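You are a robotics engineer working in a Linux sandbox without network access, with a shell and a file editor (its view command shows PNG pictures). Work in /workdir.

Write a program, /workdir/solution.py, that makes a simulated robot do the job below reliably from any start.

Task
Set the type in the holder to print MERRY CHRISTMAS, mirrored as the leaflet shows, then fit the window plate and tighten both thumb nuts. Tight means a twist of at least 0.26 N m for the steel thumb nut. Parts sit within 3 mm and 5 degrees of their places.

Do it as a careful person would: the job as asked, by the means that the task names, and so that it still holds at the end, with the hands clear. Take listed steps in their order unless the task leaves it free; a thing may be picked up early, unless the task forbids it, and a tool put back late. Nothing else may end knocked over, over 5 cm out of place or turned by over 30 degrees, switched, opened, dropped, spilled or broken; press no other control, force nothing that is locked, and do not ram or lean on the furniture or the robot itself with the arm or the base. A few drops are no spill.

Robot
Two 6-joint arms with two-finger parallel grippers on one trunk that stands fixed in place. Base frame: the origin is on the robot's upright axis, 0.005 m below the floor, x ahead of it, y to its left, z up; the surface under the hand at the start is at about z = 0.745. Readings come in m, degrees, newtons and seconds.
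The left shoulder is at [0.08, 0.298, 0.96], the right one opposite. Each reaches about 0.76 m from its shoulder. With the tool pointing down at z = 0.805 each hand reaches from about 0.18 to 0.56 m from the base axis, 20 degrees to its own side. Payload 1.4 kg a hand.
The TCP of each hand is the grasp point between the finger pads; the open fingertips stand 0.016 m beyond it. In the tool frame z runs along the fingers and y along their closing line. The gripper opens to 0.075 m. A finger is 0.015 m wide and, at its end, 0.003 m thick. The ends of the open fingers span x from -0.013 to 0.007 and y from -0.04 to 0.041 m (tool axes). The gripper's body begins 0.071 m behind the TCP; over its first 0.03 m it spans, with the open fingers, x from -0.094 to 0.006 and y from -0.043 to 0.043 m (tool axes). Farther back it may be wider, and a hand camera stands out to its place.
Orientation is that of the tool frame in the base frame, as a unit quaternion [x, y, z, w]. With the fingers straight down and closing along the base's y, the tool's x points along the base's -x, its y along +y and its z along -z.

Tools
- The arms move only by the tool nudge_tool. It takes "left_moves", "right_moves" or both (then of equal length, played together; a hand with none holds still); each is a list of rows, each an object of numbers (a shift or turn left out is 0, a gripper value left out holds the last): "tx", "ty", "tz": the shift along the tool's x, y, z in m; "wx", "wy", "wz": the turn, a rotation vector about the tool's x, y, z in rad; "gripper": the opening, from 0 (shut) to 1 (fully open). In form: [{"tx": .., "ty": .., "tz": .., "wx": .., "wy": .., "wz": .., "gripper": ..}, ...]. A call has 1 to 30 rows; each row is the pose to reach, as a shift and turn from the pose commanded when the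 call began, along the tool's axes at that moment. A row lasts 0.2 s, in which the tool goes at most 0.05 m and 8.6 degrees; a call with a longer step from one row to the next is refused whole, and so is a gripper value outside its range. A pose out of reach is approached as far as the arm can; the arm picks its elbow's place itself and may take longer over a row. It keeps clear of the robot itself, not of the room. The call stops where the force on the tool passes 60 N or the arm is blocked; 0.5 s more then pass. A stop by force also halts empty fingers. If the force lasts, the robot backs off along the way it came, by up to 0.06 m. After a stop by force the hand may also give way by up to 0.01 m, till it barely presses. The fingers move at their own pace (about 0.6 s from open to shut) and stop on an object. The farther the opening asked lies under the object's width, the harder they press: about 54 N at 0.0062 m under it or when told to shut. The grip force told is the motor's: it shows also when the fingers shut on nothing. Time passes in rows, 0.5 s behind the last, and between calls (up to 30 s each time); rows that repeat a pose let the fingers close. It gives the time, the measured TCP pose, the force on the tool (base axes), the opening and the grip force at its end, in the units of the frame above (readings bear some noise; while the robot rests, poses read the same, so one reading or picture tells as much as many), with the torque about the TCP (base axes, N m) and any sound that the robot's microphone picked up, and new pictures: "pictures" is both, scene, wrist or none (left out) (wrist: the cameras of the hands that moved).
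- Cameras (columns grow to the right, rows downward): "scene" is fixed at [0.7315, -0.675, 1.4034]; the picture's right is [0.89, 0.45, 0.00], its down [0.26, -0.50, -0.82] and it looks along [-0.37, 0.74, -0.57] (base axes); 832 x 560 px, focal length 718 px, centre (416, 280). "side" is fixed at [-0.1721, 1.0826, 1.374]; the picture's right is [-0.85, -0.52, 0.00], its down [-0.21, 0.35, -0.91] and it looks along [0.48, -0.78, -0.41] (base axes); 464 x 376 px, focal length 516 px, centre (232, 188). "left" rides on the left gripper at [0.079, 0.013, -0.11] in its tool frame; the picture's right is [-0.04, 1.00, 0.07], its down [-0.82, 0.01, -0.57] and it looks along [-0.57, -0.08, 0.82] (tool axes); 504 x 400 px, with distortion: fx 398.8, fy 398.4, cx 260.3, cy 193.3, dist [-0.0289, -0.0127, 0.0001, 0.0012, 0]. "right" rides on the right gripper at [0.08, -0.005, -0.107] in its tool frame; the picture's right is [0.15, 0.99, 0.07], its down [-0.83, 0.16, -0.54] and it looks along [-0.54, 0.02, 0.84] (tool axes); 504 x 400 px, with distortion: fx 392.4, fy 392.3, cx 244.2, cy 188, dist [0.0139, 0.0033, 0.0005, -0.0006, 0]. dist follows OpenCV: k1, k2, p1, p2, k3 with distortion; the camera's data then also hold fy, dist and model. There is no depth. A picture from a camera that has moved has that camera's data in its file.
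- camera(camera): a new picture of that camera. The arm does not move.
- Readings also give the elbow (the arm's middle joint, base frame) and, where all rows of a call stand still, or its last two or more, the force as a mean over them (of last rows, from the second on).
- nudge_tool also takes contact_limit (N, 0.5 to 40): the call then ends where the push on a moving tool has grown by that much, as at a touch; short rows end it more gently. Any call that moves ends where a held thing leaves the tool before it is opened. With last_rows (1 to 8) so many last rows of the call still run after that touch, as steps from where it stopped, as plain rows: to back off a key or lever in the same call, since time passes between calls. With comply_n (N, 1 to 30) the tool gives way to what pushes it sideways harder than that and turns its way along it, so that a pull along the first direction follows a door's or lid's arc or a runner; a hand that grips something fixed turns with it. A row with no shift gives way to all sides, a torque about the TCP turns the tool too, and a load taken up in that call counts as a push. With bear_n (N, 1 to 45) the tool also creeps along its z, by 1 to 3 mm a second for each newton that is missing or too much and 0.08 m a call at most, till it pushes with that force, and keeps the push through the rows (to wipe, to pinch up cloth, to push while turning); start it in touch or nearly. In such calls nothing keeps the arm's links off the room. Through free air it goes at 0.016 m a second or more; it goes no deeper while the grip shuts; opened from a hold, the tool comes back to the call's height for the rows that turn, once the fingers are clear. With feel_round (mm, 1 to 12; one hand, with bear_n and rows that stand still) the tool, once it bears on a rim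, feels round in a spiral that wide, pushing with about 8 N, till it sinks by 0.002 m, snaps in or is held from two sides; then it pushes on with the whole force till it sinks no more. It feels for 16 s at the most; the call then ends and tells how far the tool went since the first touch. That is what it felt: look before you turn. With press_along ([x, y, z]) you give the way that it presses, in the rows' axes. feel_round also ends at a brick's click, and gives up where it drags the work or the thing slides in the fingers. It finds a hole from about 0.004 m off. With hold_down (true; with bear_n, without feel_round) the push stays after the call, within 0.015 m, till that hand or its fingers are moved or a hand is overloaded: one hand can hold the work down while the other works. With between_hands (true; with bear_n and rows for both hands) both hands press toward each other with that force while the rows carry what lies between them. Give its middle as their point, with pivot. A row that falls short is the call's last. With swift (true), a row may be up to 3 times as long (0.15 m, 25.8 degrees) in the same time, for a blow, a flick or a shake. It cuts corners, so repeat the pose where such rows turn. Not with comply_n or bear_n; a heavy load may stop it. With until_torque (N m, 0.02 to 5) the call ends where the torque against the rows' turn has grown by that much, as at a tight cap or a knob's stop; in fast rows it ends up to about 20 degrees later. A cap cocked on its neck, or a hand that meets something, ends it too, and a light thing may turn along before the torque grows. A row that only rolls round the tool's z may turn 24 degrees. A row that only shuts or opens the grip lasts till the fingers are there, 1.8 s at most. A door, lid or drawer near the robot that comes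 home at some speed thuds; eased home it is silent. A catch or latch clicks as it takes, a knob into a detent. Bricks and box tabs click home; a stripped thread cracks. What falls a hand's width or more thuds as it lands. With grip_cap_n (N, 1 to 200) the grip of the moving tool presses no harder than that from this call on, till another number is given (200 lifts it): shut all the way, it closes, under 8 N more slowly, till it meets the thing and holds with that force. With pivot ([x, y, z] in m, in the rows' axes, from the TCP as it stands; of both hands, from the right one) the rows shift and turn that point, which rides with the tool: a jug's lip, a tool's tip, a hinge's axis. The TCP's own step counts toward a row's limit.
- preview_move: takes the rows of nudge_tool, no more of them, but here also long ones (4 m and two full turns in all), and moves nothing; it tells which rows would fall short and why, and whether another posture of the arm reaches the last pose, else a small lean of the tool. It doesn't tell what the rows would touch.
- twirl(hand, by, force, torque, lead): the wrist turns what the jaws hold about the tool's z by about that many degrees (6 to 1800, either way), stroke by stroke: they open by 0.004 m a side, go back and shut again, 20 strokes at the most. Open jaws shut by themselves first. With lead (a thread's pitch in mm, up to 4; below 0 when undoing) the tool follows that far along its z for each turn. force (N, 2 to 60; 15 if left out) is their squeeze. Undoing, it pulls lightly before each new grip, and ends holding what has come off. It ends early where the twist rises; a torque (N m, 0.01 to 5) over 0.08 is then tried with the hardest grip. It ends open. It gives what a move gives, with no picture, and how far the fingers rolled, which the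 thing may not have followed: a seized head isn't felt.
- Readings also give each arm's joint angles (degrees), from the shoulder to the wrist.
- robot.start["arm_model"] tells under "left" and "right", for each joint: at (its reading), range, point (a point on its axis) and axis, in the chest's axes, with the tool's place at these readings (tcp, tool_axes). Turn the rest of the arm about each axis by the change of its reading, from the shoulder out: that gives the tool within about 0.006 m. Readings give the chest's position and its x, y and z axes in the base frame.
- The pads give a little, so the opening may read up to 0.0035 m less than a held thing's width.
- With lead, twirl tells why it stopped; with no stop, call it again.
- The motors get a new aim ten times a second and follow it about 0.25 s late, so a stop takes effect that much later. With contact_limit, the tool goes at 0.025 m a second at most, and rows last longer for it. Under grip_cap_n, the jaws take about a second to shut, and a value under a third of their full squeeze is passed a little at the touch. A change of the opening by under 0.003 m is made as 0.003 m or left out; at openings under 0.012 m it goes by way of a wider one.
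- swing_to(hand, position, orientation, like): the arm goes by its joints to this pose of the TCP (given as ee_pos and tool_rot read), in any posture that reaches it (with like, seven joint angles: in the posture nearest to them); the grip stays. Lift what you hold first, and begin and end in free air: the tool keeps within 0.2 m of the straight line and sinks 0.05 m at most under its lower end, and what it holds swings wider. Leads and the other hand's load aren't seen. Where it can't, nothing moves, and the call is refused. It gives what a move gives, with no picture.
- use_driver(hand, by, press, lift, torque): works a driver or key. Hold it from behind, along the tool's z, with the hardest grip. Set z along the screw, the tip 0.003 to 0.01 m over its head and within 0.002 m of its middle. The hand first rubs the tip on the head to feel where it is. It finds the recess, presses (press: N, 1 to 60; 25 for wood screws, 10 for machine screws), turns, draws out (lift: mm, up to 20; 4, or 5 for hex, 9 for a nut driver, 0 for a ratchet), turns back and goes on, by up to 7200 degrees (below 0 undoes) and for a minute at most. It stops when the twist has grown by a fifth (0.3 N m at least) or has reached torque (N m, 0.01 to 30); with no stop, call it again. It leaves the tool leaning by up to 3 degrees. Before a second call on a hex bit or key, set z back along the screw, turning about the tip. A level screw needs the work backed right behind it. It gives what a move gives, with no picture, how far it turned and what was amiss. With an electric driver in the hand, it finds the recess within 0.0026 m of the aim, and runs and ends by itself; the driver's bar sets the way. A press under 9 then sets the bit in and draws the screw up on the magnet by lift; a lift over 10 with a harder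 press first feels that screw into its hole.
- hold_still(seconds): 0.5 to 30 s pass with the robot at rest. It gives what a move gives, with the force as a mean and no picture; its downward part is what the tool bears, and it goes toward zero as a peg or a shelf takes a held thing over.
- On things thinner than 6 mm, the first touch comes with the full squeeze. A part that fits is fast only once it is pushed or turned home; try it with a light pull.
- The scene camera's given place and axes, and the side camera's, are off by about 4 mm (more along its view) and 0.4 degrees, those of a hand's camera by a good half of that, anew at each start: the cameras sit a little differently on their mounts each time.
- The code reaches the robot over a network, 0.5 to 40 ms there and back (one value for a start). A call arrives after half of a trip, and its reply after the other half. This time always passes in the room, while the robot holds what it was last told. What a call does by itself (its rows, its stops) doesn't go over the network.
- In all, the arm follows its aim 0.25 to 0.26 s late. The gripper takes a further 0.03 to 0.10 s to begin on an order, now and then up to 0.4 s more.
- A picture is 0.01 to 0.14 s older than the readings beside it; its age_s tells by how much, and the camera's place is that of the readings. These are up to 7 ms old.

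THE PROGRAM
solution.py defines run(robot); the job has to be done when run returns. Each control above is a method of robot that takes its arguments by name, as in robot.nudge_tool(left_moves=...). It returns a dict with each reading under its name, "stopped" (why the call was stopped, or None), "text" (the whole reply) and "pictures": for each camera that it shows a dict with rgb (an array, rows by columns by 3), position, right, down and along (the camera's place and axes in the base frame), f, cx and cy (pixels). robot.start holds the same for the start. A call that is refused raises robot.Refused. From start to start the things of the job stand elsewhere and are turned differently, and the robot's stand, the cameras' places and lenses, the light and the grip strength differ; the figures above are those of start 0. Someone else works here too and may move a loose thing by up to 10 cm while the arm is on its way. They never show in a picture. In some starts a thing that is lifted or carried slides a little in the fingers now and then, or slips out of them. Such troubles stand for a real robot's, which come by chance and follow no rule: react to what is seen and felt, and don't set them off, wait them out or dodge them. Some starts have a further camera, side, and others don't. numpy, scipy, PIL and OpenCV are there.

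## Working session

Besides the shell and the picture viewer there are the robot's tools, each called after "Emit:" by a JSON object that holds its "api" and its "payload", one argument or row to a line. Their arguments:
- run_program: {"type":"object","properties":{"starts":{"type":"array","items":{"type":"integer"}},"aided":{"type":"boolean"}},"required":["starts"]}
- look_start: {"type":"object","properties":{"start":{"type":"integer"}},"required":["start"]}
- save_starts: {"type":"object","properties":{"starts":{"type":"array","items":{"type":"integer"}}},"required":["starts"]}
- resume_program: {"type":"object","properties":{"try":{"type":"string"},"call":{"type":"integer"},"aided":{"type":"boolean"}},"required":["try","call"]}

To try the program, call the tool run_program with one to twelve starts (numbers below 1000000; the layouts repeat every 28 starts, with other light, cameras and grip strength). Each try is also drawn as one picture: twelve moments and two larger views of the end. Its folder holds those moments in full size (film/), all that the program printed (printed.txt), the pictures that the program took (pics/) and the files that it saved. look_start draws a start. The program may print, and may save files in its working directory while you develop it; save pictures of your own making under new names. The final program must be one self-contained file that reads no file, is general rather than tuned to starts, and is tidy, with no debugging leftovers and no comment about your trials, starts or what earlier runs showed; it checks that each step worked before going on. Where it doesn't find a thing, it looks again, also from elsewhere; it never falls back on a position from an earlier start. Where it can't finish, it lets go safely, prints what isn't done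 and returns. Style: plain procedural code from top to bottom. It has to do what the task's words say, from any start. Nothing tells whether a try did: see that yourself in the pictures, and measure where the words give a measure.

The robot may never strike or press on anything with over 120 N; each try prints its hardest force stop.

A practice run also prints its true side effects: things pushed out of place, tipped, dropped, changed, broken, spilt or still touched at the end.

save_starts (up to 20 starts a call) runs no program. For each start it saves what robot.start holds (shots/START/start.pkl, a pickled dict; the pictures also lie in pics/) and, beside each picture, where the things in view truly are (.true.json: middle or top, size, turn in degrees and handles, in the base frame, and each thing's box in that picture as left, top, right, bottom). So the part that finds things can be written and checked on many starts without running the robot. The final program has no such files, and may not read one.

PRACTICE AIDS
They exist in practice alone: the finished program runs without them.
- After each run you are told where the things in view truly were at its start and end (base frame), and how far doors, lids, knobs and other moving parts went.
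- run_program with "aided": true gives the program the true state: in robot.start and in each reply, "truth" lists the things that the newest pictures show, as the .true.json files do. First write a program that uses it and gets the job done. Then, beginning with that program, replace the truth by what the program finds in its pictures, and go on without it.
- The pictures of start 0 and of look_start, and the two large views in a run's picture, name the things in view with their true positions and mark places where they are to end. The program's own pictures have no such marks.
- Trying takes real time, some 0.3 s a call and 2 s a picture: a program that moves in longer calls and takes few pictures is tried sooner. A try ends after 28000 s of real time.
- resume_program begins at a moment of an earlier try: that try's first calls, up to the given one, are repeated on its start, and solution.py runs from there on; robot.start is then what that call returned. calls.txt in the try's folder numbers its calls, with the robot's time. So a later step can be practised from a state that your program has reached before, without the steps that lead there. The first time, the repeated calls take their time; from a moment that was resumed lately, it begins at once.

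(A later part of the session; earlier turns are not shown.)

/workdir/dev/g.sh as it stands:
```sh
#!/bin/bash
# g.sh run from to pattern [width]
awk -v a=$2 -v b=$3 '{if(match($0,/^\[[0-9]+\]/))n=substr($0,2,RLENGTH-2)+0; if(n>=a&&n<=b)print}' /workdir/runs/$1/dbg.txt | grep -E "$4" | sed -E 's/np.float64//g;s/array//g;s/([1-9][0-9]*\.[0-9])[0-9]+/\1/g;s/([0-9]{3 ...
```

```bash
cd /workdir/dev; ./g.sh 048_start139 0 400 "inspected|busy|FIND|FOUND" 140; for s in 108 112 114 132 90; do echo == $s; ./g.sh 048_start$s 130 400 "TAKE|gripped|held|confirm|again|RAKE|STOP|before" 130 | sed 's/before closing \[[^]]*\]/bc/'; done
```

```text
[111] busy [0.52 0.51 0.5 0.49 0.47 0.47 0.47 0.46 0.46 0.45 0.45 0.36 0.32 0.31 0.31 0.3 0.24 0.1 0.09]
[111] busy [0.47 0.32 0.3 0.24 0.19 0.16 0.1 0.09]
[111] busy [0.47 0.32 0.3 0.24 0.19 0.16 0.1 0.09]
[117] inspected [252 40. 760] ('block', 'R', (0.66), ([245, 36.8, 754]), (0.37))
[117] busy [0.32 0.3 0.24 0.19 0.16 0.11 0.1 0.09]
[126] inspected [672 -236 760] ('block', None, (0.59), ([692, -240, 751]), (99.8))
[126] busy [0.3 0.24 0.19 0.16 0.11 0.1 0.09]
[132] inspected [504 -216 760] ('nut', None, (0.85), ([503, -212, 754]), (0.06))
[132] busy [0.24 0.19 0.16 0.11 0.1 0.09]
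[139] inspected [680 184 760] ('nut', None, (0.53), ([687, 190, 752]), (44.3))
[139] busy [0.19 0.16 0.11 0.1 0.09]
[147] inspected [352 -316 760] None
[154] inspected [280 84. 760] None
[160] inspected [228 16. 760] None
[167] inspected [676 320 760] None
[175] inspected [636 -340 760] None
[175] FIND ALL AGAIN
[246] busy [0.52 0.45 0.44 0.44 0.43 0.43 0.43 0.42 0.41 0.41 0.4 0.36 0.36 0.32 0.29 0.28 0.27 0.12 0.12 0.09 0.09]
[246] busy [0.41 0.32 0.29 0.27 0.12 0.12 0.1 0.09 0.09 0.09 0.08]
[246] busy [0.41 0.32 0.29 0.27 0.12 0.12 0.1 0.09 0.09 0.09 0.08]
[252] inspected [248 40. 760] ('block', 'R', (0.61), ([245, 36.7, 755]), (0.46))
[252] busy [0.32 0.29 0.27 0.12 0.12 0.1 0.09 0.09 0.09 0.08]
[261] inspected [668 -244 760] ('block', None, (0.55), ([692, -240, 751]), (99.1))
[261] busy [0.29 0.27 0.12 0.12 0.1 0.09 0.09 0.09 0.08]
[267] inspected [504 -216 760] ('nut', None, (0.84), ([503, -212, 754]), (0.07))
[267] busy [0.27 0.12 0.12 0.1 0.09 0.09 0.09 0.08]
[274] inspected [680 184 760] ('nut', None, (0.66), ([686, 191, 752]), (44.9))
[274] busy [0.12 0.12 0.1 0.09 0.09 0.09 0.08]
[282] inspected [640 -340 760] None
[290] inspected [388 340 760] None
[298] inspected [340 -328 760] None
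[306] inspected [660 336 760] None
[312] inspected [276 80. 760] None
[319] inspected [780 256 760] None
[325] inspected [588 292 760] None
[325] FOUND M*HSERCYTAMR*R? 2 0.65
== 108
[163] TAKE block * [764 218 762] left 2.5 to [320 -60. 740] lean 57
[166] confirm block 0.45 [1.5 3.5 -3.8 -0.1 -0.15 0.49]
[170] bc ((0.50), ([0.29, 0.35, 0.04]))
[172] gripped 19.4 25.4
[175] held 0.46 [-2.7 0.79 5.7 0.2 7.9 0.17]
[179] confirm block 0.21 [-4.7 -0.56 -3.3 0.91 -0.02 3.9]
[179] again
[186] TAKE nut None [723 114 754] left -0.16 to [320 0. 740] lean 52
[189] confirm nut 0.67 [0.88 2.8 -2.2 0.02 -0.02 -0.]
[194] bc ((0.54), ([-0.52, -1.0, -0.34]))
[196] gripped 26.4 27.4
[199] held 0.42 [-0.2 -1.5 0.02 -0. 0.01 0.]
[203] confirm nut 0.72 [0.54 0.26 -0.39 0.01 0.01 0.]
== 112
[212] TAKE block A [675 -41.7 762] right -0.03 to [320 200 740] lean 46
[215] confirm block 0.59 [1.9 -0.92 0.21 0.46 0.01 1.1]
[220] bc ((0.41), ([0.19, -0.9 , 0.54]))
[222] gripped 17.9 18.1
[225] held 0.47 [-0.14 0.23 -0.36 -0.44 -2.2 -0.81]
[229] confirm block 0.55 [-0.66 0.57 2. 0.18 1.2 0.73]
[229] TAKE block C [590 -167 760] right 0.29 to [380 -420 740] lean 20
[231] confirm block 0.71 [-1.6 1.6 1.7 0.26 0.4 0.19]
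[233] bc False
[234] gripped 17.5 18.1
[237] held 0.6 [-0.96 0.53 1.3 -0.29 0.88 -0.11]
[241] confirm block 0.59 [1.8 -0.84 1.1 0.96 0.73 0.86]
[241] TAKE nut None [741 -82.9 754] right 2.9 to [320 -60. 740] lean 56
[243] confirm nut 0.51 [1.6 -2.6 1.8 -0.01 0.03 -0.]
[251] bc ((0.45), ([3.0, -6.5, 0.15]))
[253] gripped 23.9 25.1
[255] STOPPED stopped in row 8 (right hand): the held thing left the tool; the commanded pose is now the measured one
[255] SAID nudge_tool {'heard': 'thud', 'stopped in row 8 (right hand)': 'the held thing left the tool; the commanded pose is now 
[255] again
[286] TAKE plate None [648 140 757] left 2.2 to [330 -180 740] lean 34
[290] confirm plate 0.56 [1.1 3.0 -1.0 -0.14 0.41 -0.59]
[297] bc False
[298] gripped 30.8 32.3
[301] held 0.69 [-2.4 0.11 0.43 0.6 0.19 0.38]
[305] confirm plate 0.63 [4.1 -7.7 2.0 0.04 -0.58 0.36]
[305] TAKE nut None [671 6.6 754] right -0.43 to [440 -360 740] lean 49
[308] confirm nut 0.77 [3.4 -5.3 1.0 0.04 0. 0.]
[313] bc ((0.66), ([0.52, -0.86, 0.58]))
[315] gripped 23.9 25.1
[318] held 0.46 [-0.79 0.37 0.01 -0. 0.05 0.]
[322] confirm nut 0.71 [1.4 -1.6 2.4 0.02 -0.02 0.]
== 114
[174] TAKE block S [750 -120 762] right 2.7 to [460 -300 740] lean 57
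[178] confirm block 0.54 [0.82 -1.1 1.1 0.73 0.36 0.48]
[183] bc ((0.46), ([0.6 , -1.5 , 1.6]))
[185] gripped 25.8 20
[187] again
[194] TAKE block S [750 -121 762] right 4.7 to [460 -300 740] lean 57
[197] confirm block 0.58 [-0.71 -1.4 3.3 -0.23 1.4 1.1]
[202] bc ((0.51), ([0.44, -0.82, -0.49]))
[204] gripped 19.3 20
[208] held 0.54 [10. -0.36 3.5 0.63 -4.2 -0.04]
[212] confirm block 0.67 [0.95 -1.3 -2.2 0.28 0.25 -1.6]
[212] TAKE block None [701 272 748] left 2.4 to [442 -145 749] lean 45
[215] confirm block 0.45 [0.53 1.0 0.16 0.01 -0.15 0.49]
[220] bc ((0.13), ([0.29, 5.1, 6.2]))
[221] gripped 25.8 25.6
[224] held 0.44 [-1.4 0.26 0.77 -0.13 -0.08 0.09]
[228] confirm block 0.48 [1.2 1.3 1.3 0.06 0.32 -0.94]
[228] TAKE nut None [658 -57.4 755] right 0.65 to [400 -380 740] lean 45
[231] confirm nut 0.57 [0.86 -0.11 1.8 0.01 -0.01 -0.]
[237] bc ((0.41), ([-0.41, 0.22, -1.7]))
[238] gripped 26.6 27.7
[241] held 0.59 [2. -1.8 0.06 0.01 0.06 -0.01]
[245] confirm nut 0.73 [-0.49 -0.13 -1.1 -0. 0.04 0.]
== 132
[169] TAKE block A [740 128 761] left 2.8 to [380 300 740] lean 56.1
[172] confirm block 0.61 [3.1 -0.43 -1.1 -0.02 0.45 -1.1]
[179] bc ((0.55), ([-0.15, -0.44, 0.15]))
[181] gripped 15.9 21.3
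[186] held 0.37 [-8.3 4.8 -5.2 0.24 4.0 0.17]
[190] confirm block 0.54 [14.3 -3.0 1.5 0.26 -0.05 8.5]
[190] TAKE block E [670 90.4 761] left 0.60 to [340 60. 740] lean 40
[192] confirm block 0.72 [-0.25 1.7 -0.36 0.59 -0.01 1.0]
[196] bc ((0.56), ([0.31, 0.33, 0.27]))
[197] gripped 15.6 16.3
[200] held 0.59 [0.25 0.08 1.4 0.71 6.3 1.0]
[204] confirm block 0.58 [0.12 -0.33 1.5 -0.48 0.61 -0.7]
[204] RAKE nut [752 71.1 753] [-21.9 88.0 -54. -96.6 1.7 -98.6]
[206] confirm nut 0.47 [0.12 -0.67 0.55 0. 0. 0.]
[210] again
[216] TAKE nut None [719 85.3 749] left -0.29 to [280 -100 740] lean 52
[218] confirm nut 0.74 [-0.62 -3.4 3.3 0.03 0.04 0.]
[222] bc ((0.59), ([0.14, 0.3 , 1.9]))
[224] gripped 24 24.9
[227] held 0.52 [-1.4 4.8 0.01 -0. 0.05 0.]
[231] confirm nut 0.69 [-1.2 -0.64 1.3 -0.05 -0. 0.]
== 90
[152] TAKE nut None [728 134 752] left 4.0 to [317 22.9 748] lean 54
[154] confirm nut 0.54 [-1.7 -1.2 -3.7 -0.01 0.01 0.01]
[160] bc ((0.63), ([0.65, 2.0, -0.16]))
[161] STOPPED stopped in row 3 (left hand): the held thing left the tool; the commanded pose is now the measured one
[161] SAID nudge_tool {'stopped in row 3 (left hand)': 'the held thing left the tool; the commanded pose is now the measured one'}
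[163] gripped 0.9 26.4
[165] again
[172] TAKE nut None [743 129 745] left 3.3 to [320 20. 740] lean 54
[175] confirm nut 0.48 [-2.4 -7.2 -0.73 0.01 -0.02 -0.]
[180] bc ((0.47), ([-1.4, -4.6 , -0.32]))
[182] gripped 25.2 26.4
[186] held 0.40 [0.06 4.6 0.03 -0.01 0.05 0.01]
[190] confirm nut 0.68 [-2.4 -1.3 -0.81 -0.01 0.01 -0.]
```

```bash
cd /workdir; ls src dev; wc -l src/*; cat src/h_survey.py
```

```text
dev:
G0.pkl
G18.pkl
G2.pkl
G21.pkl
G24.pkl
G7.pkl
O0.pkl
O15.pkl
O2.pkl
O21.pkl
O24.pkl
O5.pkl
P0.pkl
P18.pkl
P2.pkl
P21.pkl
P24.pkl
P7.pkl
b1.py
b2.py
b3.py
b4.py
b5.py
body.pkl
build.py
builds
cov.py
e1.py
e10.py
e11.py
e12.py
e13.py
e14.py
e15.py
e16.py
e17.py
e18.py
e2.py
e3.py
e4.py
e5.py
e6.py
e7.py
e8.py
e9.py
ed.py
f1.py
f2.py
f3.py
f4.py
f5.py
f6.py
f7.py
f8.py
f9.py
far1.pkl
far1.py
far2.py
far3.py
far4.py
far5.py
fr.py
g.sh
g1.py
g10.py
g11.py
g12.py
g13.py
g14.py
g15.py
g16.py
g2.py
g3.py
g4.py
g5.py
g6.py
g7.py
g8.py
g9.py
glyphs.pkl
gridfit.py
h1.py
h2.py
h3.py
h4.py
jt.py
k1.py
k10.py
k11.py
k2.py
k3.py
k4.py
k5.py
k6.py
k7.py
k8.py
k9.py
kin.py
lib.py
logwrap.py
m1.py
mock.py
mont.py
n1.py
names.py
pics.py
pl1.py
pl2.pkl
pl2.py
pl3.py
pl4.py
plot.py
r1.py
r2.py
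r3.py
r4.py
s.sh
show.sh
sum.sh
t1.py
t2.py
t3.py
t4.py
t5.py
t6.py
t7.py
t8.py
t9.py
tr.py
u1.py
u2.py
u3.py
u4.py
u5.py
v1.py
v2.py
v3.py
v4.py

src:
a_head.py
b_geometry.py
c_motion.py
d_vision.py
e_shapes.py
f_calibrate.py
g_recognise.py
h_survey.py
i_plan.py
j_handle.py
k_arrange.py
l_type.py
m_plate.py
n_nuts.py
o_run.py
    59 src/a_head.py
   150 src/b_geometry.py
   248 src/c_motion.py
   217 src/d_vision.py
   145 src/e_shapes.py
   133 src/f_calibrate.py
   304 src/g_recognise.py
   154 src/h_survey.py
   176 src/i_plan.py
   195 src/j_handle.py
   184 src/k_arrange.py
   221 src/l_type.py
   171 src/m_plate.py
   249 src/n_nuts.py
    37 src/o_run.py
  2643 total
# ---------------------------------------------------------------- surveying the table

def covering_poses(targets, distance, times):
    """Tool poses of each hand from which every target point is seen so many times."""
    options = []
    for hand in HANDS:
        arm = arms[hand]
        free = cv2.erode(past_fingers(hand, FULL_OPENING), np.ones((33, 33)))
        own = targets[targets[:, 1] * SIDE[hand] > -0.05]
        for aim in own[::1 + len(own) // 60]:
            for pose in viewpoints(hand, aim, [distance], np.arange(0, 31, 10) * DEG, np.arange(-90, 91, 45) * DEG)[0]:
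                camera = pose @ arm["camera"]
                lines = camera[:3, 3] - targets
                shown = (sample(free, project(dict(arm["optics"], pose=camera), targets)) > 0.99) \
                    & (norm(lines, axis=1) < np.minimum(1.3 * distance, 1.6 * lines[:, 2]))
                if pose[0, 3] < world["back"] - 0.13:
                    options.append((hand, pose, camera[:3, 3], shown))
    chosen, need = {hand: [] for hand in HANDS}, np.full(len(targets), times)
    while options:
        hand, pose, eye, shown = max(options, key=lambda option: (need[option[3]] ** 2).sum())
        if (need[shown] ** 2).sum() < 1 + len(targets) / 100:
            break
        chosen[hand].append(pose)
        need = np.maximum(need - shown, 0)
        options = [option for option in options if norm(option[2] - eye) > 0.05]
    return chosen


def tour(hand, poses):
    """Take a picture from each of the poses, the nearest first."""
    poses = list(poses)
    while poses:
        work_with(hand)
        poses.sort(key=lambda pose: -norm(offset(pose, tool(hand)) * np.repeat((3, 1), 3)))
        travel(hand, poses.pop(), FULL_OPENING)
        yield look(hand)


def close_views(points, count, hand=None):
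    """Pictures of a place, or of several points, from near by: the first from above, the others from other sides."""
    points = np.atleast_2d(points)
    place = points.mean(0)
    hand = hand or ("left" if place[1] > 0 else "right")
    poses, _ = viewpoints(hand, place, (0.2, 0.24, 0.28), np.arange(-10, 41, 10) * DEG, np.arange(-150, 151, 15) * DEG)
    poses = poses[leaflet_room(hand_places(hand, poses, FULL_OPENING)).min(1) > 0.02]
    if not len(poses):
        return []
    cameras, free = poses @ arms[hand]["camera"], cv2.erode(past_fingers(hand, FULL_OPENING), np.ones((21, 21)))
    shown = np.array([sample(free, project(dict(arms[hand]["optics"], pose=camera), points)).mean() for camera in cameras])
    lines = cameras[:, :3, 3] - place
    distance = norm(lines, axis=1)
    lines /= distance[:, None]
    quality = lines[:, 2] - 2 * distance + 2 * shown
    chosen = [quality.argmax()]
    while len(chosen) < count:
        apart = norm(lines[:, None] - lines[chosen], axis=2).min(1)
        chosen.append((quality + apart.clip(0, 0.6) + 3 * apart.clip(0, 0.2)).argmax())
    return list(tour(hand, poses[chosen]))


def things_of(kind):
    return [thing for thing in world["things"] if thing["kind"] == kind]


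def seated_things():
    return [thing for thing in world["things"] if "seat" in thing]


def loose_things(kinds=("block", "nut")):
    return [thing for thing in world["things"] if thing["kind"] in kinds and "seat" not in thing]


def likeliest(kind):
    return sorted(loose_things([kind]), key=lambda thing: -thing["merit"])


def forget(thing):
    world["things"] = [other for other in world["things"] if other is not thing]


def all_found(least=0.52):
    sure = [thing["kind"] for thing in world["things"] if "seat" in thing or thing.get("merit", 0) > least]
    return sure.count("block") >= len("".join(ROWS)) and sure.count("nut") >= 2


def look_closely(place):
    """Add the unknown block or nut at a place to the known things. Tells whether there is one."""
    views = close_views(place + CORNERS * 0.016, 3)
    thing = views and identify(views, place, 0.028)
    dbg("  inspected", place / MM, thing and (thing["kind"], thing["sign"], thing["merit"], middle_of(thing) / MM, np.arccos(thing["pose"][2, 2].clip(-1, 1)) / DEG))
    world["things"] += [thing] if thing else []
    return bool(thing)


def search(views, low, high):
    """Add the things between two corners to the known ones, looking closer where the views leave doubt."""
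    for _ in range(2 if open_slots() else 0):
        for place in unexplained_places(views, low, high):
            block, sure = standing_block(best_views(views, place, 3), place, 0.016)
            world["things"] += [block] if sure else []
    places, tried = unexplained_places(views, low, high), []
    while len(tried) < 14 and not all_found():
        places = [place for place in places if all(norm(place - other) > 0.016 for other in tried)]
        if not places:
            break
        tried.append(places[0])
        if look_closely(places[0]):
            places = unexplained_places(views, low, high)


def views_of_area(low, high):
    targets = level_grid(low, high, MAT_TOP + 0.01, 0.04).reshape(-1, 3)
    poses = covering_poses(targets, 0.31, 2)
    return [view for hand in HANDS[::-1] for view in tour(hand, poses[hand])]


def find_again(thing):
    """Look for a block, a nut or the plate that is not as expected: first where it should be, then round about."""
    place = middle_of(thing) * [1, 1, 0] + [0, 0, MAT_TOP + 0.012]
    reach = 0.12 + thing["shape"]["radius"]
    low, high = np.maximum(place[:2] - reach, (0.18, -0.6)), np.minimum(place[:2] + reach, (0.85, 0.6))
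    if thing["kind"] == "plate":
        thing.update(find_plate(views_of_area(low, high)))
        return
    forget(thing)
    dbg("  again")
    if not look_closely(place):
        search(views_of_area(low, high), low, high)


def find_all_again():
    """Forget where the loose blocks and nuts are, and look over the whole table for them."""
    dbg("FIND ALL AGAIN")
    world["searches"] += 1
    if world["searches"] > 4:
        raise Unfinished("not every part could be found and reached")
    for thing in loose_things():
        forget(thing)
    search(views_of_area((0.18, -0.56), (world["back"] + 0.03, 0.561)), (0.16, -0.6), (0.85, 0.6))


def survey():
    """Look over the whole table and note where everything lies."""
    world["back"] = world["holder"]["pose"][0, 3] + 0.19
    world["holder"] = thing_of("holder", world["holder"]["pose"])
    views = views_of_area((0.18, -0.52), (world["back"] + 0.03, 0.521))
    find_mat(views)
    world["plate"] = find_plate(views)
    world["things"] = [world["holder"], world["plate"], thing_of("battens", world["plate"]["pose"])]
    search(views, (0.16, -0.56), (0.85, 0.56))
    if not all_found(0):
        find_all_again()
```

```bash
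cd /workdir; cat src/g_recognise.py
```

```text
# ---------------------------------------------------------------- recognising things

def shows(view, place, size=0.014):
    return sample(view["free"], project(view, place + CORNERS * size)).min() > 0.99


def best_views(views, place, count):
    def quality(view):
        line = view["pose"][:3, 3] - place
        return line[2] / norm(line) ** 2.5 * (1 if shows(view, place) else 0.3)
    return sorted((view for view in views if shows(view, place, 0.004)), key=quality)[::-1][:count]


def evened(rows):
    rows = rows - rows.mean(-1, keepdims=True)
    return rows / (norm(rows, axis=-1, keepdims=True) + 1e-6)


DISC = np.hypot(*np.mgrid[-8:9, -8:9]) < 8.6


@functools.cache
def face_patterns():
    """Every type face at every turn of 6 degrees, one pixel to the unit, rows along x."""
    names, patterns = list(itertools.product(FACES, np.arange(0, 360, 6) * DEG)), []
    soft = {sign: cv2.GaussianBlur(np.float32(ink(sign)), (0, 0), 8) for sign in FACES}
    for sign, yaw in names:
        patterns.append(-sample(soft[sign], apply(spin(2, -yaw), level_grid((-8, -8), (9, 9), 0, 1.0)[DISC])[:, :2] * 10 + 100))
    return names, evened(np.array(patterns))


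def read_face(view, frame, reach):
    """The type face that fits best near the origin of a frame, in its xy plane: likeness, sign and block pose."""
    unit, (names, patterns) = world["unit"], face_patterns()
    size = round(reach / unit) + 8
    grid = level_grid((-size, -size), (size + 1, size + 1), 0, 1.0) * unit
    windows = sliding_window_view(sample(view["rgb"], project(view, apply(frame, grid)))[..., 0], DISC.shape)[..., DISC]
    contrast = np.minimum(windows.std(-1) / (0.13 * windows.mean(-1) + 1), 1)
    likeness = (evened(windows) * contrast[..., None]).reshape(-1, DISC.sum()) @ patterns.T
    where, which = np.unravel_index(likeness.argmax(), likeness.shape)
    (x, y, _), (sign, yaw) = grid[8:-8, 8:-8].reshape(-1, 3)[where], names[which]
    return likeness.max(), sign, frame @ shift(x, y, -FACE_HEIGHT * unit) @ spin(2, yaw)


def proof(view, block):
    """How clearly (up to 1) the view shows a type face where the block's should be; below 0 if it is not that face."""
    likeness, sign, pose = read_face(view, block["pose"] @ shift(0, 0, FACE_HEIGHT * world["unit"]), 0.002)
    right = sign == block["sign"] and (sign in "HIS*" or pose[:3, 0] @ block["pose"][:3, 0] > 0.9)
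    return likeness if right else -likeness


def right_way_round(views, block):
    """An H or an S looks nearly the same when turned round; a finer look at its face tells which way it stands."""
    points = apply(block["pose"], level_grid((-13, -14), (13, 14), FACE_HEIGHT, 0.2) * world["unit"])
    faces = [np.float32(sample(view["rgb"], project(view, points))[..., 0]) for view in views]
    pattern = -cv2.GaussianBlur(np.float32(ink(block["sign"])), (0, 0), 7).T[34:167:2, 20:181:2]
    likeness = [sum(cv2.matchTemplate(face, way, cv2.TM_CCOEFF_NORMED).max() ** 4 for face in faces)
                for way in (pattern, cv2.flip(pattern, -1))]
    return dict(block, pose=block["pose"] @ spin(2, np.pi * np.argmax(likeness)))


def search_outline(views, shape, poses, reach, step=MM):
    """Try each pose at all level shifts within reach. Gives (merit, best shifted pose) for each, the best first."""
    centre, reach, rim = apply(poses[0], shape["middle"]), round(reach / step), round((shape["radius"] + 0.024) / step)
    grid = centre + level_grid([-reach - rim] * 2, [reach + rim + 1] * 2, 0, 1.0) * step
    angles = np.arange(12) * 15 * DEG
    totals, counts = np.zeros((len(poses), 2 * reach + 1, 2 * reach + 1)), np.full(len(poses), 15)
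    for view in views:
        eye, pixels = view["pose"][:3, 3], project(view, grid)
        maps = edge_merit(view, pixels, np.c_[np.cos(angles), np.sin(angles)][:, None, None], False)
        windows = sliding_window_view(maps, totals.shape[1:], axis=(1, 2))
        for k, pose in enumerate(poses):
            points, _, normals = edge_pixels(view, in_sight(view, shape, pose), pose)
            level = eye + (points - eye) * ((centre[2] - eye[2]) / (points[:, 2:] - eye[2]))
            row, column = np.clip(np.round((level - centre)[:, :2] / step).astype(int) + rim, 0, 2 * rim).T
            direction = np.round(np.arctan2(normals[:, 1], normals[:, 0]) / angles[1]).astype(int) % 12
            totals[k] += cv2.dilate(windows[direction, row, column].sum(0), np.ones((3, 3)))
            counts[k] += len(points)
    shifts = square_shifts(reach * step, step)
    found = [(total.max() / count, shift(*shifts[cv2.blur(total, (3, 3)).argmax()]) @ pose)
             for total, count, pose in zip(totals, counts, poses)]
    return sorted(found, key=lambda one: -one[0])


def refine(views, thing, tilt=0.003, covers=()):
    """Fit a thing that rests on the table in several views, which may disagree by a few millimetres."""
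    shape, pose, shifts = thing["shape"], thing["pose"], square_shifts(0.003, 0.00075)
    for reaches in ((3, 2), (2, 1.5)):
        own = np.array([shifts[merits([view], shape, pose, shifts, covers).argmax()] for view in views])
        pose, shifts = shift(*own.mean(0)) @ pose, square_shifts(0.0006, 0.0003)
        views = [dict(view, pose=shift(*own.mean(0) - move) @ view["pose"]) for view, move in zip(views, own)]
        pose = fit(views, shape, pose, (0.005, 0.005, 0.0002 + tilt / 100, tilt, tilt, 0.1), reaches, covers)[0]
    return dict(thing, pose=pose, merit=merit(views, shape, pose, covers))


def is_over_holder(place):
    return np.all(np.abs(apply(inv(world["holder"]["pose"]), place)[:2]) < np.array([132, 44]) * world["unit"])


def slopes_at(place):
    """The ways a thing may rest at a place, as turn and floor height: level or, at an edge, leaning."""
    def leaning(toward, angles, floor):
        return [(pose_of(np.zeros(3), turn(np.cross(UP, toward) * angle * DEG)), floor) for angle in angles]

    ways, holder = [(np.eye(4), floor_at(place))], world["holder"]["pose"]
    if abs(off_mat(place)) < 0.028 or leaflet_room(place) < 0.04:
        outward = (off_mat(place + MM * np.eye(3)) - off_mat(place)) / MM
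        ways = [(np.eye(4), MAT_TOP)] + leaning(outward, (0, 22, 42), TABLE_TOP)
    if is_over_holder(place):
        ways += [(np.eye(4), holder[2, 3])] + leaning(holder[:3, 1], (0, 16, -16), holder[2, 3] - POCKET_DEPTH * world["unit"])
    return ways


def oddness(thing):
    """How unlikely a thing's pose is, for leaning, for being sunk in the mat or for hanging beside it."""
    lean, beyond = 1 - np.abs(thing["pose"][2, :3]).max(), off_mat(middle_of(thing))
    on_mat = apply(thing["pose"], thing["shape"]["corners"])[:, 2].min() > MAT_TOP - 0.004
    return 0.25 * lean + 12 * np.clip(beyond if on_mat else 0.009 * (lean < 0.02) - beyond, 0, 0.008)


def standing_block(views, place, reach):
    """The standing or leaning block that is best borne out near a place (or None), and whether it is beyond doubt."""
    guesses = []
    for slope, floor in slopes_at(place):
        top = floor + world["unit"] * (FACE_HEIGHT if slope[2, 2] == 1 else 31)
        readings = [read_face(view, shift(place[0], place[1], top) @ slope, reach) for view in views]
        for sign in {sign for likeness, sign, _ in readings if likeness > 0.74}:
            likeness, _, pose = max((reading for reading in readings if reading[1] == sign), key=lambda one: one[0])
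            for yaw in np.arange(3 if sign == "*" else 1) * 60 * DEG:
                block = refine(views, thing_of("block", pose @ spin(2, yaw), sign), 0.003 if slope[2, 2] == 1 else 0.1)
                guesses.append((block["merit"] + likeness + 0.1 * (sign == "*") - oddness(block) / 2, block))
    score, block = max((guess for guess in guesses if is_new(views, guess[1])), key=lambda one: one[0], default=(0, None))
    block = right_way_round(views, block) if block and block["sign"] in "HS" else block
    dbg("   standing", score, block and (block["sign"], round(block["merit"], 2)))
    return block if score > 1.2 else None, score > 1.44


def best_resting(views, kind, lies, place, reach):
    """The thing of a kind that is best borne out near a place, lying in one of the given ways."""
    shape, slopes = thing_of(kind, None)["shape"], slopes_at(place)
    poses = [resting(shape, slope @ lie, place, floor) for slope, floor in slopes for lie in lies]
    guesses = [refine(views, thing_of(kind, pose), 0.1 if len(slopes) > 1 else 0.003)
               for _, pose in search_outline(views, shape, poses, reach)[:2 + len(slopes)]]
    return max(guesses, key=lambda thing: thing["merit"] - oddness(thing))


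def failures_near(place):
    return sum(norm(failed[:2, 3] - place[:2]) < 0.04 for failed in world["failed"])


def identify(views, place, reach):
    """The block or nut that close views show near a place, or None. Where grips have failed, it has to show better."""
    least = 0.4 + 0.03 * min(failures_near(place), 4)
    nut = best_resting(views, "nut", [np.eye(4)], place, reach)
    dbg("   nut", nut["merit"])
    if not open_slots():
        return nut if nut["merit"] > least + 0.05 and is_new(views, nut) else None
    block, sure = standing_block(views, place, reach)
    if sure:
        return block
    if nut["merit"] > 0.65 and is_new(views, nut):
        return nut
    yaws = spin(2, np.arange(0, 360, 12) * DEG)
    guesses = [best_resting(views, "block", lies, place, reach)
               for lies in (yaws[:15], yaws @ spin(1, 90 * DEG), yaws @ spin(0, 98 * DEG))]
    dbg("   lying", np.array([guess["merit"] for guess in guesses]))
    guesses.append(dict(nut, merit=nut["merit"] - 0.1))
    if block:
        guesses[0] = dict(block, merit=max(block["merit"], guesses[0]["merit"]) + 0.03)
    return max((one for one in guesses if one["merit"] > least and is_new(views, one)),
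               key=lambda one: one["merit"], default=None)


def overhead(views, grid, picture_of, share):
    """For each grid point, the value that this share of the views that show it stay under."""
    layers = []
    for view in views:
        lines, pixels = view["pose"][:3, 3] - grid, project(view, grid)
        good = (sample(view["free"], pixels) > 0.99) & (norm(lines, axis=-1) < 1.9 * lines[..., 2])
        layers.append(np.where(good, sample(picture_of(view), pixels), np.inf))
    layers = np.sort(layers, axis=0)
    rank = (share * (np.isfinite(layers).sum(0) - 1)).astype(int)
    return np.nan_to_num(np.take_along_axis(layers, rank[None], 0)[0], posinf=np.nan)


def largest_oblong(mask, grid):
    """Pose (x along the long side, toward the robot's right) and half size of the largest patch of a mask."""
    outlines = cv2.findContours(cv2.morphologyEx(np.uint8(mask), cv2.MORPH_OPEN, np.ones((3, 3))),
                                cv2.RETR_EXTERNAL, cv2.CHAIN_APPROX_NONE)[0]
    if not outlines:
        raise Unfinished("the mat was not found")
    column, row = max(outlines, key=cv2.contourArea)[:, 0].T
    (x, y), size, angle = cv2.minAreaRect(np.float32(grid[row, column, :2] / MM))
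    yaw = wrap((angle + 90 * (size[0] > size[1])) * DEG, np.pi) - np.pi / 2
    return shift(x * MM, y * MM, grid[0, 0, 2]) @ spin(2, yaw), np.sort(size)[::-1] * MM / 2 + 0.002


def mat_coloured(views, grid):
    tint = overhead(views, grid, lambda view: redness(view["rgb"]), 0.5)
    green, other = np.nanpercentile(tint, (10, 70))
    return tint < 0.6 * green + 0.4 * other


def find_mat(views):
    """The mat and, in its frame, the ends and the foot of the white leaflet behind it."""
    grid = level_grid((0.2, -0.65), (0.9, 0.65), MAT_TOP, 0.003)
    world["mat"], world["mat size"] = largest_oblong(mat_coloured(views, grid), grid)
    strip = level_grid((-0.4, 0.016), (0.4, 0.07), TABLE_TOP - MAT_TOP, 0.002) + [0, world["mat size"][1], 0]
    blue = np.nan_to_num(overhead(views, apply(world["mat"], strip), lambda view: view["rgb"][..., 2], 0.5))
    steps = cv2.blur(blue[:, 3:] - blue[:, :-3], (1, 5))
    foot = steps.sum(0).argmax()
    white = np.median(blue[:, foot:].max(1)[steps[:, foot] > 0.5 * steps[:, foot].max()])
    along = strip[cv2.medianBlur(blue[:, foot:].max(1), 5)[:, 0] > 0.8 * white, 0, 0]
    left, right = (along.min(), along.max()) if len(along) > 150 else (-0.4, 0.4)
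    world["leaflet"] = (left, right, strip[0, foot, 1])


def find_plate(views):
    """The dark plate, lying on its battens or anywhere else."""
    unit, grid = world["unit"], level_grid((0.15, -0.55), (0.85, 0.55), MAT_TOP + 0.01, 0.004)
    light = overhead(views, grid, lambda view: view["rgb"].max(2) / np.median(view["rgb"][:150].max(2)), 0.5)
    dark = np.float32((light < 0.6) & ~mat_coloured(views, grid) & in_work_area(grid))
    patch, shape, spots = level_grid((-0.16, -0.16), (0.161, 0.161), 0, 0.004), plate_shape(unit), []
    for yaw in np.arange(0, 180, 4) * DEG:
        x, y, _ = np.abs(apply(spin(2, -yaw), patch)).transpose(2, 0, 1) / unit
        inside, ring = (x < 98) & (y < 40) | (x < 134) & (y < 17), (x < 160) & (y < 65)
        score = cv2.filter2D(dark, -1, inside / inside.sum() - ring / ring.sum()) * (grid[..., 0] > 0.25)
        spots.append((score.max(), shift(*grid.reshape(-1, 3)[score.argmax()]) @ spin(2, yaw)))
    guess = max(spots, key=lambda spot: spot[0])[1]
    views = sorted(views, key=lambda view: -len(in_sight(view, shape, guess)) / norm((view["pose"] - guess)[:3, 3]) ** 2)[:6]
    spread = (0.01, 0.01, 0.008, 0.05, 0.05, 0.1)
    poses = [fit(views, shape, above(guess, up) @ spin(2, yaw), spread, (14, 10, 6, 4, 3, 2))[0]
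             for yaw in (0, np.pi) for up in (-0.014, 0, 0.02, 0.033)]
    plates = [dict(thing_of("plate", pose), merit=merit(views, shape, pose)) for pose in poses]
    return max(plates, key=lambda plate: plate["merit"])


def in_work_area(points, margin=0.17):
    """Which points lie on the mat or within a margin round it, and not at the leaflet or the robot."""
    along, across, _ = np.moveaxis(apply(inv(world["mat"]), points), -1, 0)
    half_length, half_depth = world["mat size"]
    left, right, foot = world["leaflet"]
    return (np.abs(along) < half_length + margin) & (across > -half_depth - margin - 0.05) & (points[..., 0] > 0.16) \
        & (across < np.where((along > left - 0.02) & (along < right + 0.02), foot - 0.02, half_depth + 0.1))


def clutter(view):
    """Where a picture has edges of several directions close together; the mat's fine lines do not count."""
    red = cv2.morphologyEx(np.float32(view["rgb"][..., 0]), cv2.MORPH_OPEN, np.ones((4, 4)))
    red = np.log(cv2.GaussianBlur(red, (0, 0), 1) + 40)
    du, dv = cv2.Sobel(red, -1, 1, 0) / 8, cv2.Sobel(red, -1, 0, 1) / 8
    size = np.hypot(du, dv) + 1e-6
    weight = np.clip(size / 0.01 - 0.7, 0, 2) * view["free"] / size ** 2
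    uu, uv, vv = (cv2.GaussianBlur(a * b * weight, (0, 0), 7) for a, b in ((du, du), (du, dv), (dv, dv)))
    return (uu + vv) / 2 - np.hypot((uu - vv) / 2, uv)


def box_distances(points, thing):
    """How far points are from a thing (below 0: inside it)."""
    local, nearest = apply(inv(thing["pose"]), points), np.inf
    for low, high in thing["shape"]["boxes"]:
        beyond = np.maximum(low - local, local - high)
        nearest = np.minimum(nearest, norm(np.maximum(beyond, 0), axis=-1) + np.minimum(beyond.max(-1), 0))
    return nearest


def is_new(views, thing):
    """Whether a thing is neither inside nor mostly behind a known one, nor a part of the white leaflet.

    A nut has to show its dark hole."""
    middle = middle_of(thing)
    hidden = sum(shows(view, middle, 0) and not shows(past_things(view), middle, 0) for view in views)
    if any(box_distances(middle, other) < 0.006 for other in world["things"]) or hidden > 1 and not is_over_holder(middle):
        return False
    if thing["kind"] == "nut":
        hole = dict(thing["shape"], edges=thing["shape"]["edges"][thing["shape"]["edges"][:, 8] > 0])
        shown = max(merits([view], hole, thing["pose"], square_shifts(0.004, 0.0005)).max() for view in views)
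        return leaflet_room(middle) > 0.004 and shown > 0.68
    colours = [sample(view["rgb"], project(view, middle + CORNERS * 0.004)) for view in views]
    white = sum(np.mean(rgb[:, 2] > 0.79 * rgb[:, 0]) for rgb in colours) > len(views) / 2
    return leaflet_room(middle) > (0.035 if white else 0.002)


def past_things(view):
    """The view without the parts in which known things are."""
    free = view["free"].copy()
    for thing in world["things"]:
        if apply(inv(view["pose"]), middle_of(thing))[2] > 0.05:
            blot(free, project(view, apply(thing["pose"], thing["shape"]["corners"])))
    return dict(view, free=free)


def unexplained_places(views, low, high):
    """Places between two corners where something small lies that is not among the known things, the likeliest first.

    Those far from the mat count only once something has been missed."""
    grid = level_grid(low, high, MAT_TOP + 0.012, 0.004)
    busy = np.nan_to_num(overhead([past_things(view) for view in views], grid, clutter, 0.3))
    busy = cv2.GaussianBlur(busy * in_work_area(grid, 0.17 + 0.15 * world["searches"]), (0, 0), 1.5)
    peaks = (busy > 0.07) & (busy == cv2.dilate(busy, np.ones((9, 9))))
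    dbg("  busy", np.sort(busy[peaks])[::-1])
    return grid[peaks][np.argsort(-busy[peaks] * (1 + in_work_area(grid[peaks])))]
```

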